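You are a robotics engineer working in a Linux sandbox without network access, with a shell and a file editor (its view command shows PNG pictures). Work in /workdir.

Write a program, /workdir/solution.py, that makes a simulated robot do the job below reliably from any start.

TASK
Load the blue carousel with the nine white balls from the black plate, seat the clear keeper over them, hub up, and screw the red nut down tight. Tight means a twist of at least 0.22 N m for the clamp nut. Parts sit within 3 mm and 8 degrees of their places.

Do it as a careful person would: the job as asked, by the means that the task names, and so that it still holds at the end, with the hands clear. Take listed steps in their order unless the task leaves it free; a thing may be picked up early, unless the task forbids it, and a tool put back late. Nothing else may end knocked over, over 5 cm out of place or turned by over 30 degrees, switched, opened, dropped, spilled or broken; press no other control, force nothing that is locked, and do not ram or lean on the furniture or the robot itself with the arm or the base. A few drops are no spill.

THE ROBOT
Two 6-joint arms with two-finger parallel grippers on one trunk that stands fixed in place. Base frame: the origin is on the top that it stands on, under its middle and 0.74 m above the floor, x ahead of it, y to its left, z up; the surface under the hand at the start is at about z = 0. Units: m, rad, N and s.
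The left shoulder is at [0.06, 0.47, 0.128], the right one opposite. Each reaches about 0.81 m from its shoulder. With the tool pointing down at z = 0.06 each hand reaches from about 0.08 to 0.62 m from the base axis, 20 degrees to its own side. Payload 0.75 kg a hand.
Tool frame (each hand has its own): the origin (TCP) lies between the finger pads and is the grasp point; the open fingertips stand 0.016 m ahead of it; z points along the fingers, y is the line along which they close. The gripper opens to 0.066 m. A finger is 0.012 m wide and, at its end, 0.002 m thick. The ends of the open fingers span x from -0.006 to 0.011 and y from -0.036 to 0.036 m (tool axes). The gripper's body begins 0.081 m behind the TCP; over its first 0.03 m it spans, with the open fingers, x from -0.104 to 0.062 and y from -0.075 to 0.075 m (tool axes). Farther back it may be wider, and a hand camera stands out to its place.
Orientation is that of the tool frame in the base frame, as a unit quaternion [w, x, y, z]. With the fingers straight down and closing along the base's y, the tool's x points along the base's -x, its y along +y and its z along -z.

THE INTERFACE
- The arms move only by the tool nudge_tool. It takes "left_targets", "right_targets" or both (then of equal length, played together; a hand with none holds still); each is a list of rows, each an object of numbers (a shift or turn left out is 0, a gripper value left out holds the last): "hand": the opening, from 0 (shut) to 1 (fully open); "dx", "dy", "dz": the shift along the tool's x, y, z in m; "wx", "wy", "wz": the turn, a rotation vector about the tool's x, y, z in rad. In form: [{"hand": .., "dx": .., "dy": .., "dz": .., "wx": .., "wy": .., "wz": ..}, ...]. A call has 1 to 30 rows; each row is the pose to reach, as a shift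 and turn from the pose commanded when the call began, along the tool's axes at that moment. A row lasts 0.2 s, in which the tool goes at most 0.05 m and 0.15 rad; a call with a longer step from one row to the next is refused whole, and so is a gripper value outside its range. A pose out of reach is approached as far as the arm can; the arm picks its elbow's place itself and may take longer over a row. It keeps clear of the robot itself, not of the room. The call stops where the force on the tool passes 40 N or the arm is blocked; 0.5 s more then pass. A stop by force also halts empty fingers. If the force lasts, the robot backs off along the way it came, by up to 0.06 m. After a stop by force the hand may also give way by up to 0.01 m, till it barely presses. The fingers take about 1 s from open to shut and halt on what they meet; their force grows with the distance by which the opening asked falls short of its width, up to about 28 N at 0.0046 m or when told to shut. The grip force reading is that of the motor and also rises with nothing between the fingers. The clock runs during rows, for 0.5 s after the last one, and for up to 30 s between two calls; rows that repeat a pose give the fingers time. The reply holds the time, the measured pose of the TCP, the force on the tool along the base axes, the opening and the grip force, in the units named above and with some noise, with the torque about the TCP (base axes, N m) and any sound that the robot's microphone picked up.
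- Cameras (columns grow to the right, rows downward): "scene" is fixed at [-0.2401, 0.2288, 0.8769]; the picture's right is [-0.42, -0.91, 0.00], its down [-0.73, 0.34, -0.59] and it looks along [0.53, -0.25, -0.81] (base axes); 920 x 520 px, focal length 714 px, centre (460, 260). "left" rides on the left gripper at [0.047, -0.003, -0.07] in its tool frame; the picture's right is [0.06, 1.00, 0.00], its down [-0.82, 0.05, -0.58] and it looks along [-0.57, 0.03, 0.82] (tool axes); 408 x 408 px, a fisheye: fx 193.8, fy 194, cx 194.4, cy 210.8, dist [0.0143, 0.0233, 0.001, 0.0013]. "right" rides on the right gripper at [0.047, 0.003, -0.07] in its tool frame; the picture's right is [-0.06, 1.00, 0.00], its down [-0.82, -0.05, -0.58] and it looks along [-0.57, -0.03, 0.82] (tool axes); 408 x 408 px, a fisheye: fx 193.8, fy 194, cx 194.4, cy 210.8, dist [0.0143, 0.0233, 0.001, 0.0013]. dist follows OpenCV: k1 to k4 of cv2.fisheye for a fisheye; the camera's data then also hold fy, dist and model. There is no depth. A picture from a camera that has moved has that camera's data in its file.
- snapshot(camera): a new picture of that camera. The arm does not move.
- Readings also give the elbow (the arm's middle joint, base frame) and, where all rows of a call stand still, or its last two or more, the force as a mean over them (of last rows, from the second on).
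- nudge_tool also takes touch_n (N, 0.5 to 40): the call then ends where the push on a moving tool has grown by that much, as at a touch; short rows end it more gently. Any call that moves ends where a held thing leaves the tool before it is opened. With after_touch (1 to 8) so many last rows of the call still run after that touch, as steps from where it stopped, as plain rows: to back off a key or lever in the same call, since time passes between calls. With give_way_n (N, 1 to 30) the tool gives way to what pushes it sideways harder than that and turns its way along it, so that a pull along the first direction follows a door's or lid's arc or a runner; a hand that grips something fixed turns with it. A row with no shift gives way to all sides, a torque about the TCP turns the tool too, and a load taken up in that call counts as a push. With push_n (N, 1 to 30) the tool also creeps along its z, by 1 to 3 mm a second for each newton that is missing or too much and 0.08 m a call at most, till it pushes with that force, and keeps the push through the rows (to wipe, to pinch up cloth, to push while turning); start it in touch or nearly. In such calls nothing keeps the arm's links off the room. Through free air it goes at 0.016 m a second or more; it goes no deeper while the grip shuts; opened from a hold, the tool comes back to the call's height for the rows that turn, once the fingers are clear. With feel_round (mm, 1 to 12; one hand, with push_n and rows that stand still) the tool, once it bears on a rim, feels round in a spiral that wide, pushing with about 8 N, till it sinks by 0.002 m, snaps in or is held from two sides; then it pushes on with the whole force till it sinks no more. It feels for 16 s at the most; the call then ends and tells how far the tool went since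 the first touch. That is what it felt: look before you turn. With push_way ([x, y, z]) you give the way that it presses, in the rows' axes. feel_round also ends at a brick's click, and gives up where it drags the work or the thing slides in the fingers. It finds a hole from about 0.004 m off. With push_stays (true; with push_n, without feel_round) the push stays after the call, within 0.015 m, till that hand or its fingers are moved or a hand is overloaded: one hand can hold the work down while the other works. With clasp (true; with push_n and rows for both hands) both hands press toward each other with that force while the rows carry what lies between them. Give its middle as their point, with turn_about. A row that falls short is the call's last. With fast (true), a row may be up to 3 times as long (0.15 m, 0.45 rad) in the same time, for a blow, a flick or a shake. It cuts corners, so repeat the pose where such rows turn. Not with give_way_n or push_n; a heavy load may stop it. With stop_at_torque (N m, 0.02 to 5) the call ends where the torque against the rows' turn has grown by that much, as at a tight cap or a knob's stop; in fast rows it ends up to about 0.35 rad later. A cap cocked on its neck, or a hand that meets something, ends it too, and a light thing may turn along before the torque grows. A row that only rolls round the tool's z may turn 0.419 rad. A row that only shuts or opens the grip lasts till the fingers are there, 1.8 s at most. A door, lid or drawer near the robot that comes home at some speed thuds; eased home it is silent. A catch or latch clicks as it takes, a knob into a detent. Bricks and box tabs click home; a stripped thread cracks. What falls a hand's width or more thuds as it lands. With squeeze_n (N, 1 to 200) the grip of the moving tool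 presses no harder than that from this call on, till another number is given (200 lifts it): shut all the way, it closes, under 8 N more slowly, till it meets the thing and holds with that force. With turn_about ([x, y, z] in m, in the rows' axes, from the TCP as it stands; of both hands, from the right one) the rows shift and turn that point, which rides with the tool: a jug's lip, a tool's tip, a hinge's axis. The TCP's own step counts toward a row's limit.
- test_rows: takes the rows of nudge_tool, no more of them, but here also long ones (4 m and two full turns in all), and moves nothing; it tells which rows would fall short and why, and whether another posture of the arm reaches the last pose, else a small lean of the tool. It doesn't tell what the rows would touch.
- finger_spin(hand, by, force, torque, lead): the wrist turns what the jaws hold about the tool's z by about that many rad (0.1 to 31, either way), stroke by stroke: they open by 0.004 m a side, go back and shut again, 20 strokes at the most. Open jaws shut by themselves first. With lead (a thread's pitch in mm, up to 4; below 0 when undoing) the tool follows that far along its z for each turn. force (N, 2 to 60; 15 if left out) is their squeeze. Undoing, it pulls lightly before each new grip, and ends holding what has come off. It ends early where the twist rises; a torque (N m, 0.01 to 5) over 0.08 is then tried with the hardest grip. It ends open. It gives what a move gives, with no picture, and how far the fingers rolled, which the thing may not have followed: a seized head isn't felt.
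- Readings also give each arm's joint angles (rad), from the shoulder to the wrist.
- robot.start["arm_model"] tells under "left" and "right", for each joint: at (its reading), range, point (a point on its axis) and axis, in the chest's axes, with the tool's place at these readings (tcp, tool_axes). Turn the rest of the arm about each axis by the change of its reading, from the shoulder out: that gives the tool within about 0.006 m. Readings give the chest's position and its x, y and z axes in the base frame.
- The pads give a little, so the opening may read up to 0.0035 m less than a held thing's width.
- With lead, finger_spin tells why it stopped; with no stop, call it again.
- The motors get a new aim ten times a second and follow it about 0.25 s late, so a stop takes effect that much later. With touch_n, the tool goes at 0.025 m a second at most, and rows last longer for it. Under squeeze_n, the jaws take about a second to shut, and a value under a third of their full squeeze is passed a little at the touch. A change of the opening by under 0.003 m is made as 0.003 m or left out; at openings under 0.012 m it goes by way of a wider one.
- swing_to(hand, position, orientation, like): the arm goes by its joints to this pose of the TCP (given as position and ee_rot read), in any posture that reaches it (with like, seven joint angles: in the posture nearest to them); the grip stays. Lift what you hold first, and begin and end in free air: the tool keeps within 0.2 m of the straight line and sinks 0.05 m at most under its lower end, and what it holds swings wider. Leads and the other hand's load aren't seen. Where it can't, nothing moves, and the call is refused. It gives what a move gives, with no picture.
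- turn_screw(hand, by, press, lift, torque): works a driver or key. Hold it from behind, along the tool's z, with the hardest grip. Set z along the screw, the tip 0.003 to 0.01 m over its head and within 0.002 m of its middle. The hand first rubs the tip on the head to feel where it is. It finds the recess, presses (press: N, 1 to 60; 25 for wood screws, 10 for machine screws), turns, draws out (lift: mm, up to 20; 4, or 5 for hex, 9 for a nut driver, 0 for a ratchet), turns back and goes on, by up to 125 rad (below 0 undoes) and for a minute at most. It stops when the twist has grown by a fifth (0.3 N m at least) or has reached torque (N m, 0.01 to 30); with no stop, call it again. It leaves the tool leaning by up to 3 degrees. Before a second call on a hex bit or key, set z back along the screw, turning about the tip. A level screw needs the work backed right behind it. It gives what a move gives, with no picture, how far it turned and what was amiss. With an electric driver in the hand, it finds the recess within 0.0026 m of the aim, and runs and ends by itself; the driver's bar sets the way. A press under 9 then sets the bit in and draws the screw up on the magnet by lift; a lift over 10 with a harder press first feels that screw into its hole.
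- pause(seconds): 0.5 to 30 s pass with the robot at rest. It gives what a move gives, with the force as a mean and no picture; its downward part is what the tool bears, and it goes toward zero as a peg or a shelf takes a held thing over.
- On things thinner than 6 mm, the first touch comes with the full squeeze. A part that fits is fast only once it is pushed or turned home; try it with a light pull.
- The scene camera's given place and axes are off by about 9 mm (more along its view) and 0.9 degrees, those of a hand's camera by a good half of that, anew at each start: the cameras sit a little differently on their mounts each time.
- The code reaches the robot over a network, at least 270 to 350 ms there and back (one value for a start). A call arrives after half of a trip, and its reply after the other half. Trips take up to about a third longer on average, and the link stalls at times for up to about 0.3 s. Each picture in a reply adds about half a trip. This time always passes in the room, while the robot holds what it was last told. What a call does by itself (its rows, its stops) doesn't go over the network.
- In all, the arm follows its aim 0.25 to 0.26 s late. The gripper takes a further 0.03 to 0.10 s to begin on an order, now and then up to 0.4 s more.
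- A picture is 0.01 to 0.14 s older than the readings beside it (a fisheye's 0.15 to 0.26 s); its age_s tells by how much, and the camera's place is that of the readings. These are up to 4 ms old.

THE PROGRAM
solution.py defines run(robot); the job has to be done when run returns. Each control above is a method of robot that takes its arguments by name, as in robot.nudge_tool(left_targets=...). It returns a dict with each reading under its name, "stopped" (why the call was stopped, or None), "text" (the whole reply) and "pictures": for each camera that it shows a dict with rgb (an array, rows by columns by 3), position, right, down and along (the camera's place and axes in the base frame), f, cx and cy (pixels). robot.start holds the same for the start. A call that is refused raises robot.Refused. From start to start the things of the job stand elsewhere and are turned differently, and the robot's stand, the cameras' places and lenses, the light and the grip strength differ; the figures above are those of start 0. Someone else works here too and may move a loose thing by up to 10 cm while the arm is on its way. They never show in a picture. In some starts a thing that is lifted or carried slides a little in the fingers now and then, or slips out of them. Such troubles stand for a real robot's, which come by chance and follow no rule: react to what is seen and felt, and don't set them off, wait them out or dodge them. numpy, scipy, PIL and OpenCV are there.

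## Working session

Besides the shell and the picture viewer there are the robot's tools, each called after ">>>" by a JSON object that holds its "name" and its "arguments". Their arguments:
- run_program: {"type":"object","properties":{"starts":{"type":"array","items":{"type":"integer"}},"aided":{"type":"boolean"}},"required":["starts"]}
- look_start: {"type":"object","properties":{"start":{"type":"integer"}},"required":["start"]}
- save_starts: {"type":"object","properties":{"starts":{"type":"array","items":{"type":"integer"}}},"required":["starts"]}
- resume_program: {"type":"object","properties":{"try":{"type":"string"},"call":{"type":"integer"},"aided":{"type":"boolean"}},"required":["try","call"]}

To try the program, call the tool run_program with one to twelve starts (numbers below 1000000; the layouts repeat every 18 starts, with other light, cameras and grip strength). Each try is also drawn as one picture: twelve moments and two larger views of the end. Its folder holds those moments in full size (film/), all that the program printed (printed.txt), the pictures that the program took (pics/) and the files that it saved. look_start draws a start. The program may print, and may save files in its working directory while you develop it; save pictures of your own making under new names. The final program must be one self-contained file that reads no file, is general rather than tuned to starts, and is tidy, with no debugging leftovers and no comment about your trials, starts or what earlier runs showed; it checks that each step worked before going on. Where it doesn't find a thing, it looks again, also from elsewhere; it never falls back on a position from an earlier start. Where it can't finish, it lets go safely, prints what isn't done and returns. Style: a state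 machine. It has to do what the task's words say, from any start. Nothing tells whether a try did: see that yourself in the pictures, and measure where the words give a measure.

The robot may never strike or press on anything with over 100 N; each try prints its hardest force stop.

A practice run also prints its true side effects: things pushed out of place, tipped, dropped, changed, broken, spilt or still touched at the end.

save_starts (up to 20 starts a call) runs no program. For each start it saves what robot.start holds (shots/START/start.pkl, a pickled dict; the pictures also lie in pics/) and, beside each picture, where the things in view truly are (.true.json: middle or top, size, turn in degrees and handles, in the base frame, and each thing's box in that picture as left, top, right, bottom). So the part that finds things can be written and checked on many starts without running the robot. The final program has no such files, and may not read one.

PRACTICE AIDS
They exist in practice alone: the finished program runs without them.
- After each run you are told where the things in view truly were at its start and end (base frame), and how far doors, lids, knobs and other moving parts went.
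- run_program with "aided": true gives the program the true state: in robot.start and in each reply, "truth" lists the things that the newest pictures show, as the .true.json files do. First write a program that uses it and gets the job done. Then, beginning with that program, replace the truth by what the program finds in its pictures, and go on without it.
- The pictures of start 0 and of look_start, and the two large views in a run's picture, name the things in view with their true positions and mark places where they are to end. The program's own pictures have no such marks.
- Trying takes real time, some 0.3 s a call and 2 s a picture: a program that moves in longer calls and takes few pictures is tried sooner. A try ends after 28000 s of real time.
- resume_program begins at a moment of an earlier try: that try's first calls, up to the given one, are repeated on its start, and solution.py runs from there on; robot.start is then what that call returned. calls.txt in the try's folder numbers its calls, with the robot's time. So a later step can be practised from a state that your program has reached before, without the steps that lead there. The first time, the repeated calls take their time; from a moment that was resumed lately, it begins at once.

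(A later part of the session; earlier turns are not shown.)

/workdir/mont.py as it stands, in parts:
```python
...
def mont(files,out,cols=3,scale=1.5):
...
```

View /workdir/runs/018_start210/film.png

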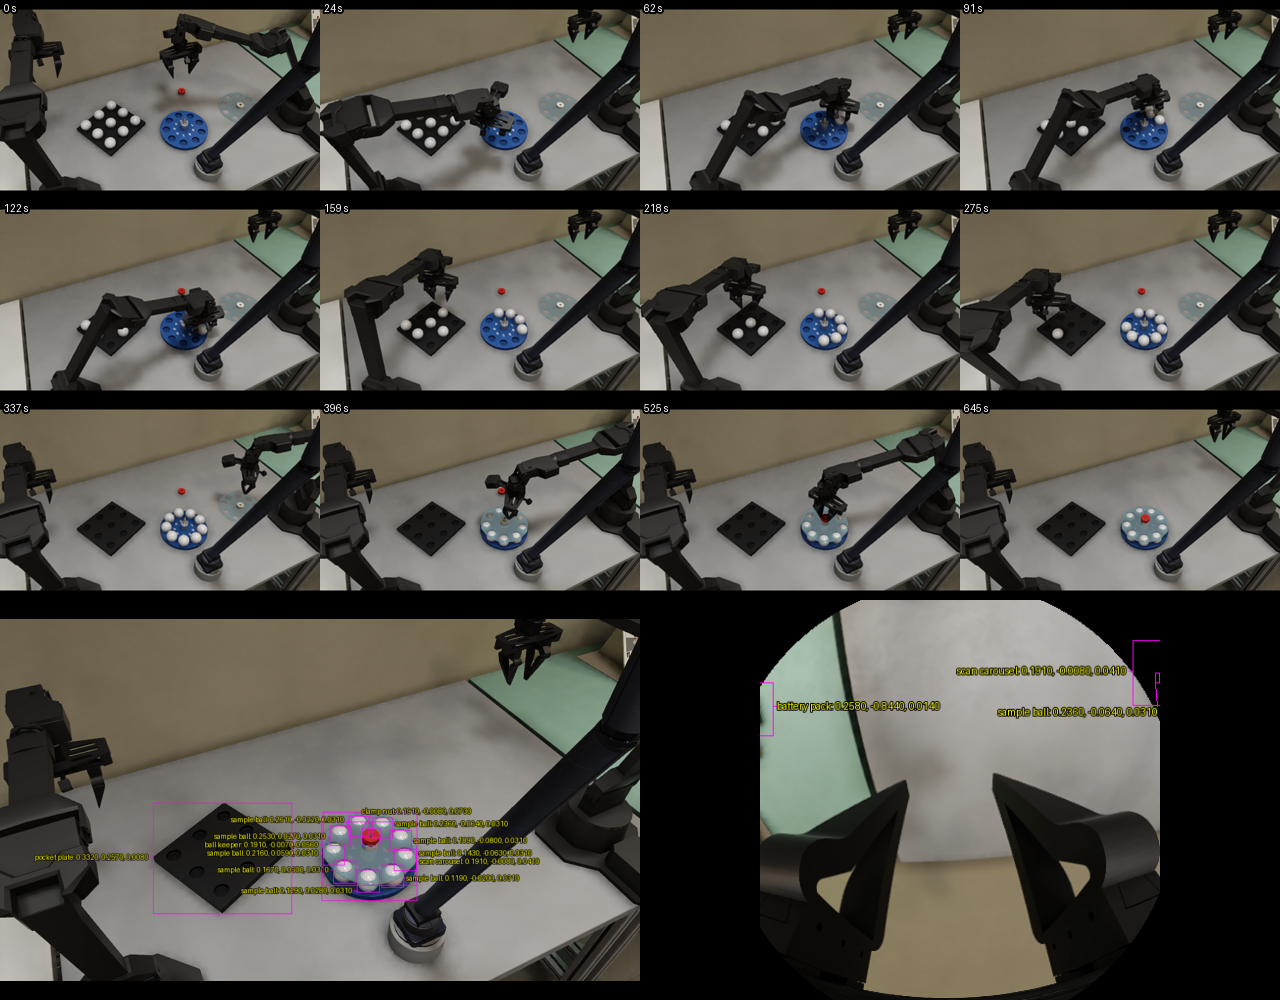

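>>> {"name": "run_program", "arguments": {"starts": [212,213,214,215,216,217,4218,15219,70220,333221,612222,987223], "aided": false}}

```text
start 212: the program ran to its end; ended at 599 s after 214 calls; force stops 0; side effects: none; picture: runs/019_start212/film.png
truly, at the start (base frame, m): scan carousel middle [0.176, 0.005, 0.041], turned -89.0 degrees; sample ball middle [0.204, 0.304, 0.031], turned -94.0 degrees; sample ball middle [0.2, 0.234, 0.031], turned -94.0 degrees; sample ball middle [0.195, 0.165, 0.031], turned -94.0 degrees; sample ball middle [0.274, 0.3, 0.031], turned -94.0 degrees; sample ball middle [0.269, 0.23, 0.031], turned -94.0 degrees; sample ball middle [0.265, 0.16, 0.031], turned -94.0 degrees; sample ball middle [0.344, 0.295, 0.031], turned -94.0 degrees; sample ball middle [0.339, 0.225, 0.031], turned -94.0 degrees; sample ball middle [0.335, 0.156, 0.031], turned -94.0 degrees; ball keeper middle [0.067, -0.256, 0.009], turned -102.0 degrees; clamp nut middle [0.315, -0.15, 0.009], turned -171.0 degrees; pocket plate middle [0.269, 0.23, 0.008], turned -94.0 degrees
truly, at the end (base frame, m): scan carousel middle [0.173, 0.008, 0.041], turned -92.0 degrees; sample ball middle [0.237, 0.042, 0.031], turned -125.0 degrees; sample ball middle [0.2, 0.074, 0.031], turned -74.0 degrees; sample ball middle [0.244, -0.007, 0.031], turned -113.0 degrees; sample ball middle [0.112, 0.046, 0.031], turned -17.0 degrees; sample ball middle [0.218, -0.049, 0.031], turned -63.0 degrees; sample ball middle [0.102, -0.003, 0.031], turned -47.0 degrees; sample ball middle [0.125, -0.046, 0.031], turned -159.0 degrees; sample ball middle [0.151, 0.076, 0.031], turned -51.0 degrees; sample ball middle [0.171, -0.064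, 0.031], turned -99.0 degrees; ball keeper middle [0.174, 0.008, 0.056], turned -132.0 degrees; clamp nut middle [0.173, 0.008, 0.073], turned 115.0 degrees; pocket plate middle [0.269, 0.23, 0.008], turned -94.0 degrees; battery pack middle [0.208, -0.844, 0.014], turned -4.0 degrees
The nut bore a twist of 0.42 N m.
Done.

start 213: the program ran to its end; ended at 602 s after 220 calls; force stops 0; side effects: none; picture: runs/019_start213/film.png
truly, at the start (base frame, m): scan carousel middle [0.238, 0.0, 0.041], turned -97.0 degrees; sample ball middle [0.211, 0.358, 0.031], turned -114.0 degrees; sample ball middle [0.182, 0.295, 0.031], turned -114.0 degrees; sample ball middle [0.153, 0.231, 0.031], turned -114.0 degrees; sample ball middle [0.275, 0.33, 0.031], turned -114.0 degrees; sample ball middle [0.246, 0.266, 0.031], turned -114.0 degrees; sample ball middle [0.217, 0.202, 0.031], turned -114.0 degrees; sample ball middle [0.338, 0.301, 0.031], turned -114.0 degrees; sample ball middle [0.31, 0.237, 0.031], turned -114.0 degrees; sample ball middle [0.281, 0.173, 0.031], turned -114.0 degrees; ball keeper middle [0.193, -0.255, 0.009], turned -110.0 degrees; clamp nut middle [0.443, -0.058, 0.009], turned -159.0 degrees; pocket plate middle [0.246, 0.266, 0.008], turned -114.0 degrees
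truly, at the end (base frame, m): scan carousel middle [0.237, -0.002, 0.041], turned -98.0 degrees; sample ball middle [0.27, 0.062, 0.031], turned -121.0 degrees; sample ball middle [0.18, 0.042, 0.031], turned -21.0 degrees; sample ball middle [0.227, -0.073, 0.031], turned 0.0 degrees; sample ball middle [0.222, 0.068, 0.031], turned -150.0 degrees; sample ball middle [0.165, -0.005, 0.031], turned -121.0 degrees; sample ball middle [0.275, -0.063, 0.031], turned -139.0 degrees; sample ball middle [0.304, 0.025, 0.031], turned 173.0 degrees; sample ball middle [0.184, -0.051, 0.031], turned -86.0 degrees; sample ball middle [0.306, -0.024, 0.031], turned -40.0 degrees; ball keeper middle [0.237, -0.001, 0.056], turned -98.0 degrees; clamp nut middle [0.237, -0.002, 0.073], turned -154.0 degrees; pocket plate middle [0.246, 0.266, 0.008], turned -114.0 degrees; battery pack middle [0.308, -0.844, 0.014], turned -4.0 degrees; turntable platter middle [0.222, -0.828, 0.005], turned -90.0 degrees
The nut bore a twist of 0.40 N m.
Done.

start 214: the program ran to its end; ended at 564 s after 196 calls; force stops 0; side effects: none; picture: runs/019_start214/film.png
truly, at the start (base frame, m): scan carousel middle [0.245, 0.063, 0.041], turned -88.0 degrees; sample ball middle [0.224, 0.37, 0.031], turned -80.0 degrees; sample ball middle [0.236, 0.301, 0.031], turned -80.0 degrees; sample ball middle [0.249, 0.232, 0.031], turned -80.0 degrees; sample ball middle [0.293, 0.383, 0.031], turned -80.0 degrees; sample ball middle [0.305, 0.314, 0.031], turned -80.0 degrees; sample ball middle [0.318, 0.245, 0.031], turned -80.0 degrees; sample ball middle [0.361, 0.395, 0.031], turned -80.0 degrees; sample ball middle [0.374, 0.326, 0.031], turned -80.0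 degrees; sample ball middle [0.387, 0.258, 0.031], turned -80.0 degrees; ball keeper middle [0.15, -0.243, 0.009], turned -50.0 degrees; clamp nut middle [0.27, -0.074, 0.009], turned 165.0 degrees; pocket plate middle [0.305, 0.314, 0.008], turned -80.0 degrees; battery pack middle [0.258, -0.794, 0.014], turned -4.0 degrees; laser head middle [0.33, -0.856, 0.017], turned -90.0 degrees
truly, at the end (base frame, m): scan carousel middle [0.244, 0.064, 0.041], turned -89.0 degrees; sample ball middle [0.267, 0.132, 0.031], turned -87.0 degrees; sample ball middle [0.306, 0.101, 0.031], turned -132.0 degrees; sample ball middle [0.199, 0.007, 0.031], turned -35.0 degrees; sample ball middle [0.218, 0.131, 0.031], turned -166.0 degrees; sample ball middle [0.181, 0.098, 0.031], turned -122.0 degrees; sample ball middle [0.246, -0.008, 0.031], turned -1.0 degrees; sample ball middle [0.292, 0.01, 0.031], turned -127.0 degrees; sample ball middle [0.315, 0.053, 0.031], turned -29.0 degrees; sample ball middle [0.174, 0.049, 0.031], turned -92.0 degrees; ball keeper middle [0.244, 0.064, 0.056], turned -9.0 degrees; clamp nut middle [0.244, 0.064, 0.073], turned 155.0 degrees; pocket plate middle [0.305, 0.314, 0.008], turned -80.0 degrees; battery pack middle [0.258, -0.794, 0.014], turned -4.0 degrees; turntable platter middle [0.172, -0.778, 0.005], turned -90.0 degrees; laser head middle [0.33, -0.856, 0.017], turned -90.0 degrees
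The nut bore a twist of 0.38 N m.
Done.

start 215: the program ran to its end; ended at 622 s after 228 calls; force stops 0; side effects: none; picture: runs/019_start215/film.png
truly, at the start (base frame, m): scan carousel middle [0.222, -0.05, 0.041], turned -88.0 degrees; sample ball middle [0.103, 0.241, 0.031], turned -83.0 degrees; sample ball middle [0.112, 0.171, 0.031], turned -83.0 degrees; sample ball middle [0.121, 0.102, 0.031], turned -83.0 degrees; sample ball middle [0.173, 0.249, 0.031], turned -83.0 degrees; sample ball middle [0.181, 0.18, 0.031], turned -83.0 degrees; sample ball middle [0.19, 0.111, 0.031], turned -83.0 degrees; sample ball middle [0.242, 0.258, 0.031], turned -83.0 degrees; sample ball middle [0.251, 0.189, 0.031], turned -83.0 degrees; sample ball middle [0.26, 0.119, 0.031], turned -83.0 degrees; ball keeper middle [0.209, -0.299, 0.009], turned -86.0 degrees; clamp nut middle [0.366, -0.076, 0.009], turned 156.0 degrees; pocket plate middle [0.181, 0.18, 0.008], turned -83.0 degrees
truly, at the end (base frame, m): scan carousel middle [0.222, -0.053, 0.041], turned -88.0 degrees; sample ball middle [0.177, -0.11, 0.031], turned -60.0 degrees; sample ball middle [0.293, -0.063, 0.031], turned -42.0 degrees; sample ball middle [0.195, 0.014, 0.031], turned -9.0 degrees; sample ball middle [0.224, -0.125, 0.031], turned -84.0 degrees; sample ball middle [0.283, -0.015, 0.031], turned -94.0 degrees; sample ball middle [0.158, -0.019, 0.031], turned -106.0 degrees; sample ball middle [0.27, -0.107, 0.031], turned 32.0 degrees; sample ball middle [0.151, -0.068, 0.031], turned -72.0 degrees; sample ball middle [0.244, 0.015, 0.031], turned -89.0 degrees; ball keeper middle [0.221, -0.053, 0.056], turned -48.0 degrees; clamp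 nut middle [0.222, -0.053, 0.073], turned 175.0 degrees; pocket plate middle [0.182, 0.18, 0.008], turned -83.0 degrees
The nut bore a twist of 0.38 N m.
Done.

start 216: the program ran to its end; ended at 596 s after 222 calls; force stops 0; side effects: none; picture: runs/019_start216/film.png
truly, at the start (base frame, m): scan carousel middle [0.238, -0.023, 0.041], turned -86.0 degrees; sample ball middle [0.246, 0.286, 0.031], turned -96.0 degrees; sample ball middle [0.238, 0.217, 0.031], turned -96.0 degrees; sample ball middle [0.23, 0.147, 0.031], turned -96.0 degrees; sample ball middle [0.315, 0.279, 0.031], turned -96.0 degrees; sample ball middle [0.308, 0.209, 0.031], turned -96.0 degrees; sample ball middle [0.3, 0.14, 0.031], turned -96.0 degrees; sample ball middle [0.385, 0.271, 0.031], turned -96.0 degrees; sample ball middle [0.377, 0.202, 0.031], turned -96.0 degrees; sample ball middle [0.37, 0.132, 0.031], turned -96.0 degrees; ball keeper middle [0.28, -0.289, 0.009], turned -52.0 degrees; clamp nut middle [0.395, -0.126, 0.009], turned -157.0 degrees; pocket plate middle [0.308, 0.209, 0.008], turned -96.0 degrees
truly, at the end (base frame, m): scan carousel middle [0.238, -0.023, 0.041], turned -87.0 degrees; sample ball middle [0.258, 0.046, 0.031], turned -80.0 degrees; sample ball middle [0.173, 0.009, 0.031], turned -148.0 degrees; sample ball middle [0.309, -0.032, 0.031], turned -114.0 degrees; sample ball middle [0.168, -0.04, 0.031], turned -108.0 degrees; sample ball middle [0.242, -0.095, 0.031], turned -103.0 degrees; sample ball middle [0.298, 0.016, 0.031], turned -120.0 degrees; sample ball middle [0.209, 0.043, 0.031], turned -136.0 degrees; sample ball middle [0.287, -0.076, 0.031], turned -63.0 degrees; sample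 ball middle [0.195, -0.081, 0.031], turned -57.0 degrees; ball keeper middle [0.238, -0.023, 0.056], turned -46.0 degrees; clamp nut middle [0.238, -0.023, 0.073], turned 136.0 degrees; pocket plate middle [0.308, 0.209, 0.008], turned -96.0 degrees; battery pack middle [0.308, -0.844, 0.014], turned -4.0 degrees; turntable platter middle [0.222, -0.828, 0.005], turned -90.0 degrees
The nut bore a twist of 0.35 N m.
Done.

start 217: the program ran to its end; ended at 634 s after 247 calls; force stops 0; side effects: none; picture: runs/019_start217/film.png
truly, at the start (base frame, m): scan carousel middle [0.27, -0.01, 0.041], turned -92.0 degrees; sample ball middle [0.115, 0.294, 0.031], turned -82.0 degrees; sample ball middle [0.125, 0.225, 0.031], turned -82.0 degrees; sample ball middle [0.135, 0.156, 0.031], turned -82.0 degrees; sample ball middle [0.185, 0.304, 0.031], turned -82.0 degrees; sample ball middle [0.195, 0.235, 0.031], turned -82.0 degrees; sample ball middle [0.205, 0.166, 0.031], turned -82.0 degrees; sample ball middle [0.254, 0.314, 0.031], turned -82.0 degrees; sample ball middle [0.264, 0.245, 0.031], turned -82.0 degrees; sample ball middle [0.274, 0.176, 0.031], turned -82.0 degrees; ball keeper middle [0.237, -0.272, 0.009], turned -85.0 degrees; clamp nut middle [0.456, -0.114, 0.009], turned 165.0 degrees; pocket plate middle [0.195, 0.235, 0.008], turned -82.0 degrees; battery pack middle [0.308, -0.844, 0.014], turned -4.0 degrees; turntable platter middle [0.222, -0.828, 0.005], turned -90.0 degrees
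truly, at the end (base frame, m): scan carousel middle [0.269, -0.008, 0.041], turned -93.0 degrees; sample ball middle [0.209, 0.031, 0.031], turned -118.0 degrees; sample ball middle [0.297, 0.058, 0.031], turned -66.0 degrees; sample ball middle [0.313, -0.066, 0.031], turned -90.0 degrees; sample ball middle [0.248, 0.06, 0.031], turned -65.0 degrees; sample ball middle [0.198, -0.017, 0.031], turned -89.0 degrees; sample ball middle [0.266, -0.08, 0.031], turned 13.0 degrees; sample ball middle [0.333, 0.024, 0.031], turned -123.0 degrees; sample ball middle [0.339, -0.025, 0.031], turned -126.0 degrees; sample ball middle [0.22, -0.061, 0.031], turned -46.0 degrees; ball keeper middle [0.27, -0.008, 0.056], turned -93.0 degrees; clamp nut middle [0.269, -0.008, 0.073], turned 163.0 degrees; pocket plate middle [0.194, 0.235, 0.008], turned -82.0 degrees; battery pack middle [0.308, -0.844, 0.014], turned -4.0 degrees; turntable platter middle [0.222, -0.828, 0.005], turned -90.0 degrees
seat_keeper: the right arm was stopped: stopped in row 5 (right hand): the held thing left the tool; the commanded pose is now the measured one
The nut bore a twist of 0.38 N m.
Done.

start 4218: the program ran to its end; ended at 653 s after 242 calls; force stops 0; side effects: none; picture: runs/019_start4218/film.png
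truly, at the start (base frame, m): scan carousel middle [0.285, -0.013, 0.041], turned -90.0 degrees; sample ball middle [0.132, 0.334, 0.031], turned -122.0 degrees; sample ball middle [0.094, 0.275, 0.031], turned -122.0 degrees; sample ball middle [0.057, 0.216, 0.031], turned -122.0 degrees; sample ball middle [0.191, 0.297, 0.031], turned -122.0 degrees; sample ball middle [0.154, 0.238, 0.031], turned -122.0 degrees; sample ball middle [0.116, 0.179, 0.031], turned -122.0 degrees; sample ball middle [0.25, 0.26, 0.031], turned -122.0 degrees; sample ball middle [0.213, 0.2, 0.031], turned -122.0 degrees; sample ball middle [0.175, 0.141, 0.031], turned -122.0 degrees; ball keeper middle [0.182, -0.238, 0.009], turned -98.0 degrees; clamp nut middle [0.443, -0.049, 0.009], turned -164.0 degrees; pocket plate middle [0.154, 0.238, 0.008], turned -122.0 degrees; battery pack middle [0.308, -0.844, 0.014], turned -4.0 degrees; turntable platter middle [0.222, -0.828, 0.005], turned -90.0 degrees
truly, at the end (base frame, m): scan carousel middle [0.285, -0.013, 0.041], turned -90.0 degrees; sample ball middle [0.222, 0.023, 0.031], turned -164.0 degrees; sample ball middle [0.26, 0.054, 0.031], turned -73.0 degrees; sample ball middle [0.284, -0.085, 0.031], turned 19.0 degrees; sample ball middle [0.309, 0.054, 0.031], turned -130.0 degrees; sample ball middle [0.238, -0.068, 0.031], turned -66.0 degrees; sample ball middle [0.356, -0.026, 0.031], turned -125.0 degrees; sample ball middle [0.347, 0.022, 0.031], turned -162.0 degrees; sample ball middle [0.214, -0.026, 0.031], turned -123.0 degrees; sample ball middle [0.331, -0.069, 0.031], turned -135.0 degrees; ball keeper middle [0.285, -0.012, 0.056], turned -91.0 degrees; clamp nut middle [0.285, -0.013, 0.073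], turned -115.0 degrees; pocket plate middle [0.153, 0.238, 0.008], turned -122.0 degrees; battery pack middle [0.308, -0.844, 0.014], turned -4.0 degrees; turntable platter middle [0.222, -0.828, 0.005], turned -90.0 degrees
fetch_nut: the fingers missed the nut
The nut bore a twist of 0.35 N m.
Done.

start 15219: the program ran to its end; ended at 604 s after 216 calls; force stops 0; side effects: none; picture: runs/019_start15219/film.png
truly, at the start (base frame, m): scan carousel middle [0.185, -0.013, 0.041], turned -90.0 degrees; sample ball middle [0.097, 0.272, 0.031], turned -76.0 degrees; sample ball middle [0.114, 0.204, 0.031], turned -76.0 degrees; sample ball middle [0.131, 0.136, 0.031], turned -76.0 degrees; sample ball middle [0.165, 0.289, 0.031], turned -76.0 degrees; sample ball middle [0.182, 0.221, 0.031], turned -76.0 degrees; sample ball middle [0.199, 0.153, 0.031], turned -76.0 degrees; sample ball middle [0.233, 0.306, 0.031], turned -76.0 degrees; sample ball middle [0.25, 0.238, 0.031], turned -76.0 degrees; sample ball middle [0.267, 0.17, 0.031], turned -76.0 degrees; ball keeper middle [0.153, -0.276, 0.009], turned -83.0 degrees; clamp nut middle [0.374, -0.022, 0.009], turned 146.0 degrees; pocket plate middle [0.182, 0.221, 0.008], turned -76.0 degrees
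truly, at the end (base frame, m): scan carousel middle [0.186, -0.018, 0.041], turned -92.0 degrees; sample ball middle [0.25, 0.015, 0.031], turned -49.0 degrees; sample ball middle [0.183, -0.09, 0.031], turned -60.0 degrees; sample ball middle [0.137, -0.071, 0.031], turned -15.0 degrees; sample ball middle [0.214, 0.048, 0.031], turned -56.0 degrees; sample ball middle [0.164, 0.05, 0.031], turned -118.0 degrees; sample ball middle [0.23, -0.075, 0.031], turned -44.0 degrees; sample ball middle [0.125, 0.02, 0.031], turned -118.0 degrees; sample ball middle [0.115, -0.028, 0.031], turned -55.0 degrees; sample ball middle [0.256, -0.034, 0.031], turned -107.0 degrees; ball keeper middle [0.187, -0.018, 0.056], turned -93.0 degrees; clamp nut middle [0.186, -0.018, 0.073], turned 150.0 degrees; pocket plate middle [0.182, 0.221, 0.008], turned -76.0 degrees
The nut bore a twist of 0.37 N m.
Done.

start 70220: the program ran to its end; ended at 658 s after 233 calls; force stops 0; side effects: none; picture: runs/019_start70220/film.png
truly, at the start (base frame, m): scan carousel middle [0.283, -0.056, 0.041], turned -87.0 degrees; sample ball middle [0.054, 0.243, 0.031], turned -94.0 degrees; sample ball middle [0.05, 0.173, 0.031], turned -94.0 degrees; sample ball middle [0.046, 0.104, 0.031], turned -94.0 degrees; sample ball middle [0.124, 0.239, 0.031], turned -94.0 degrees; sample ball middle [0.12, 0.169, 0.031], turned -94.0 degrees; sample ball middle [0.116, 0.099, 0.031], turned -94.0 degrees; sample ball middle [0.194, 0.235, 0.031], turned -94.0 degrees; sample ball middle [0.19, 0.165, 0.031], turned -94.0 degrees; sample ball middle [0.186, 0.095, 0.031], turned -94.0 degrees; ball keeper middle [0.249, -0.351, 0.009], turned -88.0 degrees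; clamp nut middle [0.334, -0.208, 0.009], turned -164.0 degrees; pocket plate middle [0.12, 0.169, 0.008], turned -94.0 degrees
truly, at the end (base frame, m): scan carousel middle [0.284, -0.058, 0.041], turned -88.0 degrees; sample ball middle [0.331, -0.113, 0.031], turned -95.0 degrees; sample ball middle [0.257, 0.008, 0.031], turned 15.0 degrees; sample ball middle [0.22, -0.025, 0.031], turned 112.0 degrees; sample ball middle [0.213, -0.073, 0.031], turned -84.0 degrees; sample ball middle [0.345, -0.021, 0.031], turned -84.0 degrees; sample ball middle [0.306, 0.01, 0.031], turned -78.0 degrees; sample ball middle [0.286, -0.131, 0.031], turned -91.0 degrees; sample ball middle [0.355, -0.069, 0.031], turned -72.0 degrees; sample ball middle [0.239, -0.115, 0.031], turned -81.0 degrees; ball keeper middle [0.283, -0.058, 0.056], turned -48.0 degrees; clamp nut middle [0.284, -0.059, 0.073], turned -173.0 degrees; pocket plate middle [0.12, 0.169, 0.008], turned -93.0 degrees
The nut bore a twist of 0.31 N m.
Done.

start 333221: the program ran to its end; ended at 641 s after 233 calls; force stops 0; side effects: none; picture: runs/019_start333221/film.png
truly, at the start (base frame, m): scan carousel middle [0.214, -0.047, 0.041], turned -92.0 degrees; sample ball middle [0.214, 0.242, 0.031], turned -86.0 degrees; sample ball middle [0.219, 0.172, 0.031], turned -86.0 degrees; sample ball middle [0.223, 0.102, 0.031], turned -86.0 degrees; sample ball middle [0.283, 0.247, 0.031], turned -86.0 degrees; sample ball middle [0.288, 0.177, 0.031], turned -86.0 degrees; sample ball middle [0.293, 0.107, 0.031], turned -86.0 degrees; sample ball middle [0.353, 0.251, 0.031], turned -86.0 degrees; sample ball middle [0.358, 0.182, 0.031], turned -86.0 degrees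; sample ball middle [0.363, 0.112, 0.031], turned -86.0 degrees; ball keeper middle [0.283, -0.324, 0.009], turned -99.0 degrees; clamp nut middle [0.357, -0.151, 0.009], turned 149.0 degrees; pocket plate middle [0.288, 0.177, 0.008], turned -86.0 degrees
truly, at the end (base frame, m): scan carousel middle [0.214, -0.047, 0.041], turned -92.0 degrees; sample ball middle [0.259, -0.104, 0.031], turned -141.0 degrees; sample ball middle [0.143, -0.057, 0.031], turned -52.0 degrees; sample ball middle [0.278, -0.013, 0.031], turned -110.0 degrees; sample ball middle [0.153, -0.009, 0.031], turned -127.0 degrees; sample ball middle [0.285, -0.062, 0.031], turned -121.0 degrees; sample ball middle [0.241, 0.02, 0.031], turned -69.0 degrees; sample ball middle [0.192, 0.021, 0.031], turned -40.0 degrees; sample ball middle [0.166, -0.101, 0.031], turned -64.0 degrees; sample ball middle [0.212, -0.119, 0.031], turned -92.0 degrees; ball keeper middle [0.215, -0.046, 0.056], turned -52.0 degrees; clamp nut middle [0.214, -0.047, 0.073], turned 94.0 degrees; pocket plate middle [0.288, 0.177, 0.008], turned -86.0 degrees
The nut bore a twist of 0.42 N m.
Done.

start 612222: the program ran to its end; ended at 570 s after 212 calls; force stops 0; side effects: none; picture: runs/019_start612222/film.png
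truly, at the start (base frame, m): scan carousel middle [0.285, -0.013, 0.041], turned -90.0 degrees; sample ball middle [0.132, 0.334, 0.031], turned -122.0 degrees; sample ball middle [0.094, 0.275, 0.031], turned -122.0 degrees; sample ball middle [0.057, 0.216, 0.031], turned -122.0 degrees; sample ball middle [0.191, 0.297, 0.031], turned -122.0 degrees; sample ball middle [0.154, 0.238, 0.031], turned -122.0 degrees; sample ball middle [0.116, 0.179, 0.031], turned -122.0 degrees; sample ball middle [0.25, 0.26, 0.031], turned -122.0 degrees; sample ball middle [0.213, 0.2, 0.031], turned -122.0 degrees; sample ball middle [0.175, 0.141, 0.031], turned -122.0 degrees; ball keeper middle [0.182, -0.238, 0.009], turned -98.0 degrees; clamp nut middle [0.443, -0.049, 0.009], turned -164.0 degrees; pocket plate middle [0.154, 0.238, 0.008], turned -122.0 degrees; battery pack middle [0.308, -0.844, 0.014], turned -4.0 degrees; turntable platter middle [0.222, -0.828, 0.005], turned -90.0 degrees
truly, at the end (base frame, m): scan carousel middle [0.284, -0.013, 0.041], turned -92.0 degrees; sample ball middle [0.223, 0.025, 0.031], turned -148.0 degrees; sample ball middle [0.261, 0.056, 0.031], turned -78.0 degrees; sample ball middle [0.347, 0.021, 0.031], turned -119.0 degrees; sample ball middle [0.31, 0.054, 0.031], turned -130.0 degrees; sample ball middle [0.213, -0.023, 0.031], turned -113.0 degrees; sample ball middle [0.236, -0.067, 0.031], turned -55.0 degrees; sample ball middle [0.282, -0.085, 0.031], turned -26.0 degrees; sample ball middle [0.328, -0.069, 0.031], turned -142.0 degrees; sample ball middle [0.354, -0.027, 0.031], turned -139.0 degrees; ball keeper middle [0.284, -0.012, 0.056], turned -132.0 degrees; clamp nut middle [0.284, -0.013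, 0.073], turned 139.0 degrees; pocket plate middle [0.154, 0.238, 0.008], turned -122.0 degrees; battery pack middle [0.308, -0.844, 0.014], turned -4.0 degrees; turntable platter middle [0.222, -0.828, 0.005], turned -90.0 degrees
The nut bore a twist of 0.45 N m.
Done.

start 987223: the program ran to its end; ended at 630 s after 232 calls; force stops 0; side effects: none; picture: runs/019_start987223/film.png
truly, at the start (base frame, m): scan carousel middle [0.219, -0.06, 0.041], turned -89.0 degrees; sample ball middle [0.19, 0.276, 0.031], turned -99.0 degrees; sample ball middle [0.179, 0.206, 0.031], turned -99.0 degrees; sample ball middle [0.168, 0.137, 0.031], turned -99.0 degrees; sample ball middle [0.259, 0.265, 0.031], turned -99.0 degrees; sample ball middle [0.248, 0.196, 0.031], turned -99.0 degrees; sample ball middle [0.237, 0.126, 0.031], turned -99.0 degrees; sample ball middle [0.328, 0.254, 0.031], turned -99.0 degrees; sample ball middle [0.317, 0.185, 0.031], turned -99.0 degrees; sample ball middle [0.306, 0.115, 0.031], turned -99.0 degrees; ball keeper middle [0.213, -0.32, 0.009], turned -98.0 degrees; clamp nut middle [0.367, -0.21, 0.009], turned 177.0 degrees; pocket plate middle [0.248, 0.196, 0.008], turned -99.0 degrees
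truly, at the end (base frame, m): scan carousel middle [0.219, -0.064, 0.041], turned -90.0 degrees; sample ball middle [0.156, -0.028, 0.031], turned -146.0 degrees; sample ball middle [0.29, -0.077, 0.031], turned -78.0 degrees; sample ball middle [0.281, -0.029, 0.031], turned -112.0 degrees; sample ball middle [0.244, 0.003, 0.031], turned -124.0 degrees; sample ball middle [0.194, 0.003, 0.031], turned -30.0 degrees; sample ball middle [0.172, -0.119, 0.031], turned -96.0 degrees; sample ball middle [0.265, -0.12, 0.031], turned 177.0 degrees; sample ball middle [0.218, -0.136, 0.031], turned -119.0 degrees; sample ball middle [0.148, -0.077, 0.031], turned -95.0 degrees; ball keeper middle [0.219, -0.064, 0.056], turned -90.0 degrees; clamp nut middle [0.219, -0.064, 0.073], turned 123.0 degrees; pocket plate middle [0.248, 0.196, 0.008], turned -99.0 degrees
The nut bore a twist of 0.40 N m.
Done.
```

```bash
cd /workdir && cat p4.py && tail -32 runs/019_start70220/calls.txt | tr '\n' ';' && echo && ls runs/019_start4218/pics | grep png | tail -32 | tr '\n' ' ' && cat mont.py && sed -n 125,165p runs/019_start4218/calls.txt | tr '\n' ';'
```

```text
def run(robot):
    def yaws():
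        t={x['name']:x for x in robot.snapshot(camera='right').get('truth',[])}
        return [t.get(n,{}).get('yaw') for n in ('clamp nut','scan carousel')]
    def show(r,tag):
        p=robot.pause(seconds=0.5)
        print(tag,'q',r['right_joint angles'][6],'Tz',r['right_wrist_torque'][2],p['right_wrist_torque'][2],yaws())
    r=robot.nudge_tool(right_targets=[{'hand':0}]);show(r,'grip')
    for k in range(12):
        r=robot.nudge_tool(right_targets=[{'wz':-0.03},{'wz':-0.06}]);show(r,k)
    robot.nudge_tool(right_targets=[{'hand':0.7}])
202 609.4 s snapshot;203 611.5 s nudge_tool;204 612.7 s nudge_tool;205 614.2 s nudge_tool;206 615.6 s pause;207 617.0 s pause;208 618.3 s pause;209 619.6 s pause;210 621.1 s nudge_tool;211 622.5 s pause;212 623.8 s pause;213 625.2 s pause;214 626.6 s pause;215 628.1 s nudge_tool;216 629.5 s pause;217 630.9 s pause;218 632.2 s pause;219 633.6 s pause;220 635.1 s nudge_tool;221 636.5 s pause;222 637.8 s pause;223 639.2 s pause;224 640.6 s pause;225 642.1 s nudge_tool;226 643.6 s pause;227 645.0 s pause;228 646.4 s pause;229 647.7 s pause;230 649.0 s nudge_tool;231 651.9 s nudge_tool;232 652.3 s snapshot;233 657.7 s nudge_tool;
112_left.png 118_left.png 122_left.png 127_left.png 128_scene.png 133_right.png 135_right.png 137_right.png 139_right.png 143_right.png 145_right.png 150_right.png 153_right.png 157_right.png 158_scene.png 160_right.png 162_right.png 169_scene.png 171_right.png 173_right.png 180_right.png 185_right.png 187_right.png 191_right.png 194_right.png 197_right.png 207_right.png 212_right.png 223_right.png 233_right.png 245_right.png 282_right.png import sys,cv2,numpy as np
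def mont(files,out,cols=3,scale=1.5):
    ims=[]
    for f in files:
        im=cv2.imread(f) if isinstance(f,str) else f
        im=cv2.resize(im,None,fx=scale,fy=scale,interpolation=cv2.INTER_CUBIC)
        if isinstance(f,str): cv2.putText(im,f.split('/')[-1],(3,im.shape[0]-6),0,0.5,(0,255,255),1)
        ims.append(im)
    h=max(i.shape[0] for i in ims);w=max(i.shape[1] for i in ims)
    rows=(len(ims)+cols-1)//cols
    M=np.zeros((rows*h,cols*w,3),np.uint8)
    for k,i in enumerate(ims): M[k//cols*h:k//cols*h+i.shape[0],k%cols*w:k%cols*w+i.shape[1]]=i
    cv2.imwrite(out,M)
if __name__=='__main__':
    mont(sys.argv[4:],sys.argv[1],int(sys.argv[2]),float(sys.argv[3]))
125 373.3 s snapshot;126 373.9 s snapshot;127 378.0 s nudge_tool;128 378.4 s snapshot;129 383.8 s nudge_tool;130 384.1 s snapshot;131 389.4 s nudge_tool;132 391.3 s nudge_tool;133 393.2 s nudge_tool;134 394.9 s nudge_tool;135 396.7 s nudge_tool;136 397.1 s snapshot;137 402.4 s nudge_tool;138 402.8 s snapshot;139 407.9 s nudge_tool;140 408.2 s snapshot;141 413.1 s nudge_tool;142 415.0 s nudge_tool;143 416.9 s nudge_tool;144 418.4 s nudge_tool;145 424.7 s nudge_tool;146 425.1 s snapshot;147 427.9 s nudge_tool;148 430.0 s nudge_tool;149 431.9 s nudge_tool;150 434.4 s nudge_tool;151 434.8 s snapshot;152 437.6 s nudge_tool;153 438.0 s snapshot;154 440.5 s nudge_tool;155 443.3 s nudge_tool;156 443.6 s snapshot;157 445.3 s nudge_tool;158 448.0 s nudge_tool;159 448.4 s snapshot;160 449.9 s nudge_tool;161 453.8 s nudge_tool;162 454.2 s snapshot;163 457.8 s nudge_tool;164 459.7 s nudge_tool;165 466.2 s nudge_tool;
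```

```bash
cd /workdir && P=runs/019_start4218/pics && python3 - <<'E'
import cv2
from mont import mont
P='runs/019_start4218/pics/'
fs=['158_scene','162_right','169_scene','173_right']
ims=[]
for f in fs:
    im=cv2.imread(P+f+'.png')
    if 'scene' in f: im=im[40:448,250:800]
    cv2.putText(im,f,(3,im.shape[0]-6),0,0.5,(0,255,255),1);ims.append(im)
mont(ims,'pics/miss4218.png',2,1)
E
cat > solution.py <<'EOF'
import numpy as np
def run(robot):
    def yaws():
        t={x['name']:x for x in robot.snapshot(camera='right').get('truth',[])}
        return [t.get(n,{}).get('yaw') for n in ('clamp nut','scan carousel')]
    def show(r,tag):
        T=np.mean([robot.pause(seconds=0.5)['right_wrist_torque'][2] for _ in range(4)])
        print(tag,'q',r['right_joint angles'][6],'Tz %.2f'%T,yaws())
    print('right hand at',robot.start['right_position'])
    r=robot.nudge_tool(right_targets=[{'hand':0}]);show(r,'grip')
    for k in range(12):
        r=robot.nudge_tool(right_targets=[{'wz':-0.03},{'wz':-0.06}]);show(r,k)
    robot.nudge_tool(right_targets=[{'hand':0.7}])
EOF
```

```text
(no output)
```

View /workdir/pics/miss4218.png

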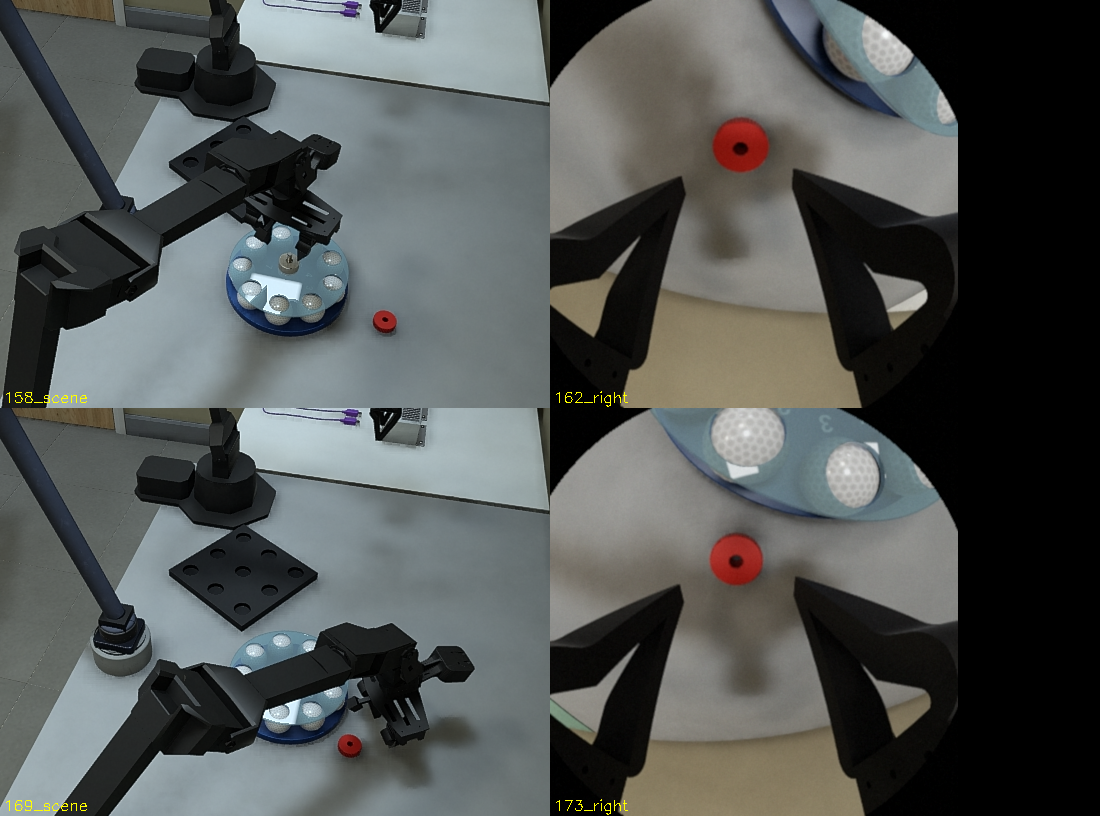

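>>> {"name": "resume_program", "arguments": {"try": "019_start70220", "call": 230, "aided": true}}

```text
start 70220: the program ran to its end; ended at 747 s after 79 calls; force stops 0; side effects: none; picture: runs/020_start70220/film.png
truly, at the start (base frame, m): scan carousel middle [0.283, -0.056, 0.041], turned -87.0 degrees; sample ball middle [0.054, 0.243, 0.031], turned -94.0 degrees; sample ball middle [0.05, 0.173, 0.031], turned -94.0 degrees; sample ball middle [0.046, 0.104, 0.031], turned -94.0 degrees; sample ball middle [0.124, 0.239, 0.031], turned -94.0 degrees; sample ball middle [0.12, 0.169, 0.031], turned -94.0 degrees; sample ball middle [0.116, 0.099, 0.031], turned -94.0 degrees; sample ball middle [0.194, 0.235, 0.031], turned -94.0 degrees; sample ball middle [0.19, 0.165, 0.031], turned -94.0 degrees; sample ball middle [0.186, 0.095, 0.031], turned -94.0 degrees; ball keeper middle [0.249, -0.351, 0.009], turned -88.0 degrees; clamp nut middle [0.334, -0.208, 0.009], turned -164.0 degrees; pocket plate middle [0.12, 0.169, 0.008], turned -94.0 degrees
truly, at the end (base frame, m): scan carousel middle [0.284, -0.058, 0.041], turned -88.0 degrees; sample ball middle [0.331, -0.113, 0.031], turned -95.0 degrees; sample ball middle [0.257, 0.008, 0.031], turned 15.0 degrees; sample ball middle [0.22, -0.025, 0.031], turned 112.0 degrees; sample ball middle [0.213, -0.073, 0.031], turned -84.0 degrees; sample ball middle [0.345, -0.021, 0.031], turned -84.0 degrees; sample ball middle [0.306, 0.01, 0.031], turned -78.0 degrees; sample ball middle [0.286, -0.131, 0.031], turned -91.0 degrees; sample ball middle [0.355, -0.069, 0.031], turned -72.0 degrees; sample ball middle [0.239, -0.115, 0.031], turned -81.0 degrees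; ball keeper middle [0.283, -0.058, 0.056], turned -48.0 degrees; clamp nut middle [0.284, -0.059, 0.073], turned -133.0 degrees; pocket plate middle [0.12, 0.169, 0.008], turned -93.0 degrees
right hand at [0.2828, -0.0608, 0.0868]
grip q 2.124 Tz -0.00 [-173.0, -88.0]
0 q 2.115 Tz -0.23 [-171.0, -88.0]
1 q 2.051 Tz -0.21 [-168.0, -88.0]
2 q 1.974 Tz -0.15 [-164.0, -88.0]
3 q 1.911 Tz -0.14 [-161.0, -88.0]
4 q 1.848 Tz -0.11 [-157.0, -88.0]
5 q 1.784 Tz -0.06 [-154.0, -88.0]
6 q 1.723 Tz -0.10 [-150.0, -88.0]
7 q 1.658 Tz -0.06 [-147.0, -88.0]
8 q 1.597 Tz -0.03 [-143.0, -88.0]
9 q 1.534 Tz -0.02 [-140.0, -88.0]
10 q 1.478 Tz -0.12 [-136.0, -88.0]
11 q 1.414 Tz -0.03 [-133.0, -88.0]
```

```bash
cd /workdir && cp final_018.py solution.py && md5sum solution.py runs/019_start70220/solution.py
```

```text
c3e344a5ca9d148c8dc881256b3c5080  solution.py
c3e344a5ca9d148c8dc881256b3c5080  runs/019_start70220/solution.py
```

```bash
cd /workdir && for d in runs/00[1-9]_* runs/01[1-6]_*; do if grep -qE "Tz|grip q" $d/printed.txt 2>/dev/null; then echo "== $d"; head -30 $d/printed.txt | cut -c1-160; fi; done | head -120; for d in runs/017_*; do echo $d $(grep -E "^twist" $d/log.txt | awk '{printf "%.2f(%.2f) ", $2,$3}'); done
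```

```text
== runs/011_start107
grip q 2.325 Tz -0.03 -0.02 [158.0, -84.0]
0 q 2.318 Tz -0.45 -0.39 [159.0, -84.0]
1 q 2.262 Tz -0.46 -0.41 [162.0, -84.0]
2 q 2.19 Tz -0.34 -0.35 [166.0, -84.0]
3 q 2.122 Tz -0.33 -0.28 [170.0, -84.0]
4 q 2.061 Tz -0.25 -0.24 [174.0, -84.0]
5 q 1.993 Tz -0.31 -0.25 [178.0, -84.0]
6 q 1.932 Tz -0.2 -0.12 [-179.0, -84.0]
7 q 1.869 Tz -0.11 -0.15 [-175.0, -84.0]
8 q 1.808 Tz -0.11 -0.12 [-172.0, -84.0]
9 q 1.745 Tz -0.06 -0.06 [-168.0, -84.0]
10 q 1.679 Tz -0.11 -0.1 [-165.0, -84.0]
11 q 1.62 Tz -0.06 0.0 [-161.0, -84.0]
== runs/012_start109
grip q 2.656 Tz 0.02 0.02 [178.0, -93.0]
0 q 2.627 Tz -0.22 -0.18 [179.0, -93.0]
1 q 2.56 Tz -0.17 -0.16 [179.0, -93.0]
2 q 2.491 Tz -0.13 -0.03 [179.0, -93.0]
3 q 2.457 Tz -0.31 -0.24 [179.0, -93.0]
4 q 2.405 Tz -0.41 -0.36 [180.0, -93.0]
5 q 2.349 Tz -0.46 -0.32 [-178.0, -93.0]
6 q 2.283 Tz -0.36 -0.25 [-174.0, -93.0]
7 q 2.217 Tz -0.3 -0.27 [-171.0, -93.0]
8 q 2.15 Tz -0.23 -0.2 [-167.0, -93.0]
9 q 2.082 Tz -0.18 -0.16 [-163.0, -93.0]
10 q 2.021 Tz -0.18 -0.16 [-160.0, -93.0]
11 q 1.958 Tz -0.11 -0.14 [-156.0, -93.0]
runs/017_start114 0.20(1.78) 0.23(1.88) 0.33(1.97) 0.38(2.02)
runs/017_start122 0.14(1.83) 0.22(1.92) 0.26(2.02) 0.22(2.12) 0.15(2.23) 0.35(2.31) 0.40(2.36)
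runs/017_start123 0.16(-0.28) 0.25(-0.18) 0.35(-0.09) 0.36(-0.05) 0.45(-0.00)
runs/017_start124 0.20(2.14) 0.31(2.05) 0.30(1.99) 0.32(1.92) 0.31(1.87) 0.29(1.81) 0.26(1.74)
runs/017_start125 0.18(1.75) 0.23(1.84) 0.22(1.94) 0.37(2.03)
runs/017_start126 0.26(1.82) 0.29(1.91) 0.38(2.00)
runs/017_start127 0.09(1.76) 0.24(1.85) 0.25(1.94) 0.29(2.04) 0.26(2.12) 0.10(2.23) 0.30(2.32) 0.42(2.38)
runs/017_start128 0.19(1.78) 0.28(1.87) 0.32(1.95) 0.36(2.01) 0.46(2.05)
runs/017_start129 0.10(1.80) 0.24(1.89) 0.32(1.98) 0.33(2.02) 0.34(2.07) 0.40(2.11)
runs/017_start130 0.13(1.77) 0.29(1.87) 0.38(1.94)
runs/017_start131 0.18(1.77) 0.29(1.86) 0.35(1.93) 0.41(1.98)
runs/017_start132 0.13(1.79) 0.19(1.89) 0.27(1.99) 0.32(2.08) 0.36(2.13) 0.38(2.17)
```

```bash
cd /workdir && cat > solution.py <<'EOF'
import numpy as np
def run(robot):
    def yaws():
        t={x['name']:x for x in robot.snapshot(camera='right').get('truth',[])}
        return [t.get(n,{}).get('yaw') for n in ('clamp nut','scan carousel')]
    def show(r,tag):
        P=[robot.pause(seconds=0.5) for _ in range(4)]
        T=np.mean([p['right_wrist_torque'] for p in P],0);F=np.mean([p['right_contact_force'] for p in P],0)
        print(tag,'q',r['right_joint angles'][6],'T',T.round(2),'F',F.round(1),'w',r['right_gripper_width'],'g',r['right_grasp_force'],r['right_position'],yaws())
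    show(robot.start,'start')
    for k in range(14):
        r=robot.nudge_tool(right_targets=[{'wz':0.03},{'wz':0.06},{'wz':0.09}]);show(r,k)
    robot.nudge_tool(right_targets=[{'hand':0.7}])
EOF
```

```text
(no output)
```

>>> {"name": "resume_program", "arguments": {"try": "019_start70220", "call": 204, "aided": true}}

```text
start 70220: the program ran to its end; ended at 726 s after 90 calls; force stops 0; side effects: none; picture: runs/021_start70220/film.png
truly, at the start (base frame, m): scan carousel middle [0.283, -0.056, 0.041], turned -87.0 degrees; sample ball middle [0.054, 0.243, 0.031], turned -94.0 degrees; sample ball middle [0.05, 0.173, 0.031], turned -94.0 degrees; sample ball middle [0.046, 0.104, 0.031], turned -94.0 degrees; sample ball middle [0.124, 0.239, 0.031], turned -94.0 degrees; sample ball middle [0.12, 0.169, 0.031], turned -94.0 degrees; sample ball middle [0.116, 0.099, 0.031], turned -94.0 degrees; sample ball middle [0.194, 0.235, 0.031], turned -94.0 degrees; sample ball middle [0.19, 0.165, 0.031], turned -94.0 degrees; sample ball middle [0.186, 0.095, 0.031], turned -94.0 degrees; ball keeper middle [0.249, -0.351, 0.009], turned -88.0 degrees; clamp nut middle [0.334, -0.208, 0.009], turned -164.0 degrees; pocket plate middle [0.12, 0.169, 0.008], turned -94.0 degrees
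truly, at the end (base frame, m): scan carousel middle [0.284, -0.063, 0.041], turned -92.0 degrees; sample ball middle [0.328, -0.12, 0.031], turned -99.0 degrees; sample ball middle [0.261, 0.006, 0.031], turned 11.0 degrees; sample ball middle [0.223, -0.025, 0.031], turned 108.0 degrees; sample ball middle [0.212, -0.073, 0.031], turned -88.0 degrees; sample ball middle [0.347, -0.029, 0.031], turned -88.0 degrees; sample ball middle [0.311, 0.004, 0.031], turned -81.0 degrees; sample ball middle [0.281, -0.135, 0.031], turned -94.0 degrees; sample ball middle [0.354, -0.078, 0.031], turned -76.0 degrees; sample ball middle [0.236, -0.116, 0.031], turned -84.0 degrees; ball keeper middle [0.283, -0.062, 0.056], turned -52.0 degrees; clamp nut middle [0.284, -0.063, 0.073], turned 174.0 degrees; pocket plate middle [0.12, 0.169, 0.008], turned -93.0 degrees
start q 1.702 T [-0.2   0.08  0.01] F [ 1.5  2.9 -0.3] w 0.0329 g 21.4 [0.283, -0.0601, 0.0869] [-161.0, -88.0]
0 q 1.751 T [ 0.05 -0.21  0.24] F [ 0.3 -0.  -0.2] w 0.0329 g 21.4 [0.2829, -0.0602, 0.0869] [-165.0, -88.0]
1 q 1.831 T [ 0.23 -0.36  0.29] F [-2.1 -3.6  0.3] w 0.0329 g 20.7 [0.2828, -0.0603, 0.0869] [-169.0, -88.0]
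2 q 1.922 T [-0.15  0.22  0.25] F [1.5 2.  0.1] w 0.0331 g 21.1 [0.2826, -0.0607, 0.0868] [-171.0, -88.0]
3 q 2.021 T [ 0.24 -0.08  0.19] F [-2.6 -4.3  0. ] w 0.033 g 21.2 [0.2821, -0.0605, 0.0868] [-172.0, -88.0]
4 q 2.117 T [0.06 0.02 0.19] F [-1.3 -2.4  0.5] w 0.0327 g 21.3 [0.2818, -0.0605, 0.0867] [-172.0, -88.0]
5 q 2.204 T [-0.25  0.18  0.22] F [0.9 1.6 1.5] w 0.0323 g 21.4 [0.2816, -0.0605, 0.0867] [-173.0, -88.0]
6 q 2.274 T [-0.23  0.28  0.34] F [1.5 3.2 0.8] w 0.0321 g 20.6 [0.2813, -0.06, 0.0867] [-175.0, -88.0]
7 q 2.351 T [ 0.1  -0.32  0.38] F [-1.4 -2.3 -0.5] w 0.0321 g 20.9 [0.2811, -0.0598, 0.0867] [-178.0, -88.0]
8 q 2.447 T [0.04 0.11 0.32] F [-0.8 -1.1  0. ] w 0.0324 g 21.1 [0.2806, -0.0591, 0.0869] [180.0, -89.0]
9 q 2.536 T [ 0.17 -0.36  0.4 ] F [-2.  -2.5 -0.6] w 0.0325 g 20.9 [0.2805, -0.0587, 0.0869] [179.0, -89.0]
10 q 2.642 T [ 0.41 -0.19  0.29] F [-2.4 -2.7 -0. ] w 0.0329 g 21.1 [0.2806, -0.0581, 0.0869] [177.0, -90.0]
11 q 2.745 T [ 0.18 -0.12  0.24] F [-0.3  1.4 -0. ] w 0.0325 g 21.1 [0.2812, -0.0578, 0.087] [176.0, -90.0]
12 q 2.831 T [ 0.24 -0.08  0.23] F [-0.2  0.4 -0. ] w 0.0321 g 20.6 [0.2817, -0.0579, 0.0871] [175.0, -91.0]
13 q 2.913 T [0.2  0.14 0.33] F [0.9 0.6 0.5] w 0.0318 g 21.0 [0.2824, -0.0578, 0.0871] [174.0, -92.0]
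```

```bash
cd /workdir && cp final_018.py solution.py; sed -n 175,204p runs/019_start70220/calls.txt | tr '\n' ';'; ls runs/019_start70220/pics | tail -8
```

```text
175 510.0 s snapshot;176 512.1 s nudge_tool;177 513.9 s nudge_tool;178 521.3 s nudge_tool;179 524.2 s nudge_tool;180 531.8 s nudge_tool;181 534.9 s nudge_tool;182 541.3 s nudge_tool;183 544.2 s nudge_tool;184 544.6 s snapshot;185 546.7 s nudge_tool;186 554.0 s nudge_tool;187 556.8 s nudge_tool;188 562.7 s nudge_tool;189 565.8 s nudge_tool;190 573.5 s nudge_tool;191 576.5 s nudge_tool;192 576.9 s snapshot;193 579.0 s nudge_tool;194 583.7 s nudge_tool;195 586.5 s nudge_tool;196 594.4 s nudge_tool;197 597.3 s nudge_tool;198 604.3 s nudge_tool;199 605.6 s nudge_tool;200 606.8 s swing_to;201 609.0 s nudge_tool;202 609.4 s snapshot;203 611.5 s nudge_tool;204 612.7 s nudge_tool;225_right.json
225_right.png
234_right.json
234_right.png
245_right.json
245_right.png
276_right.json
276_right.png
```

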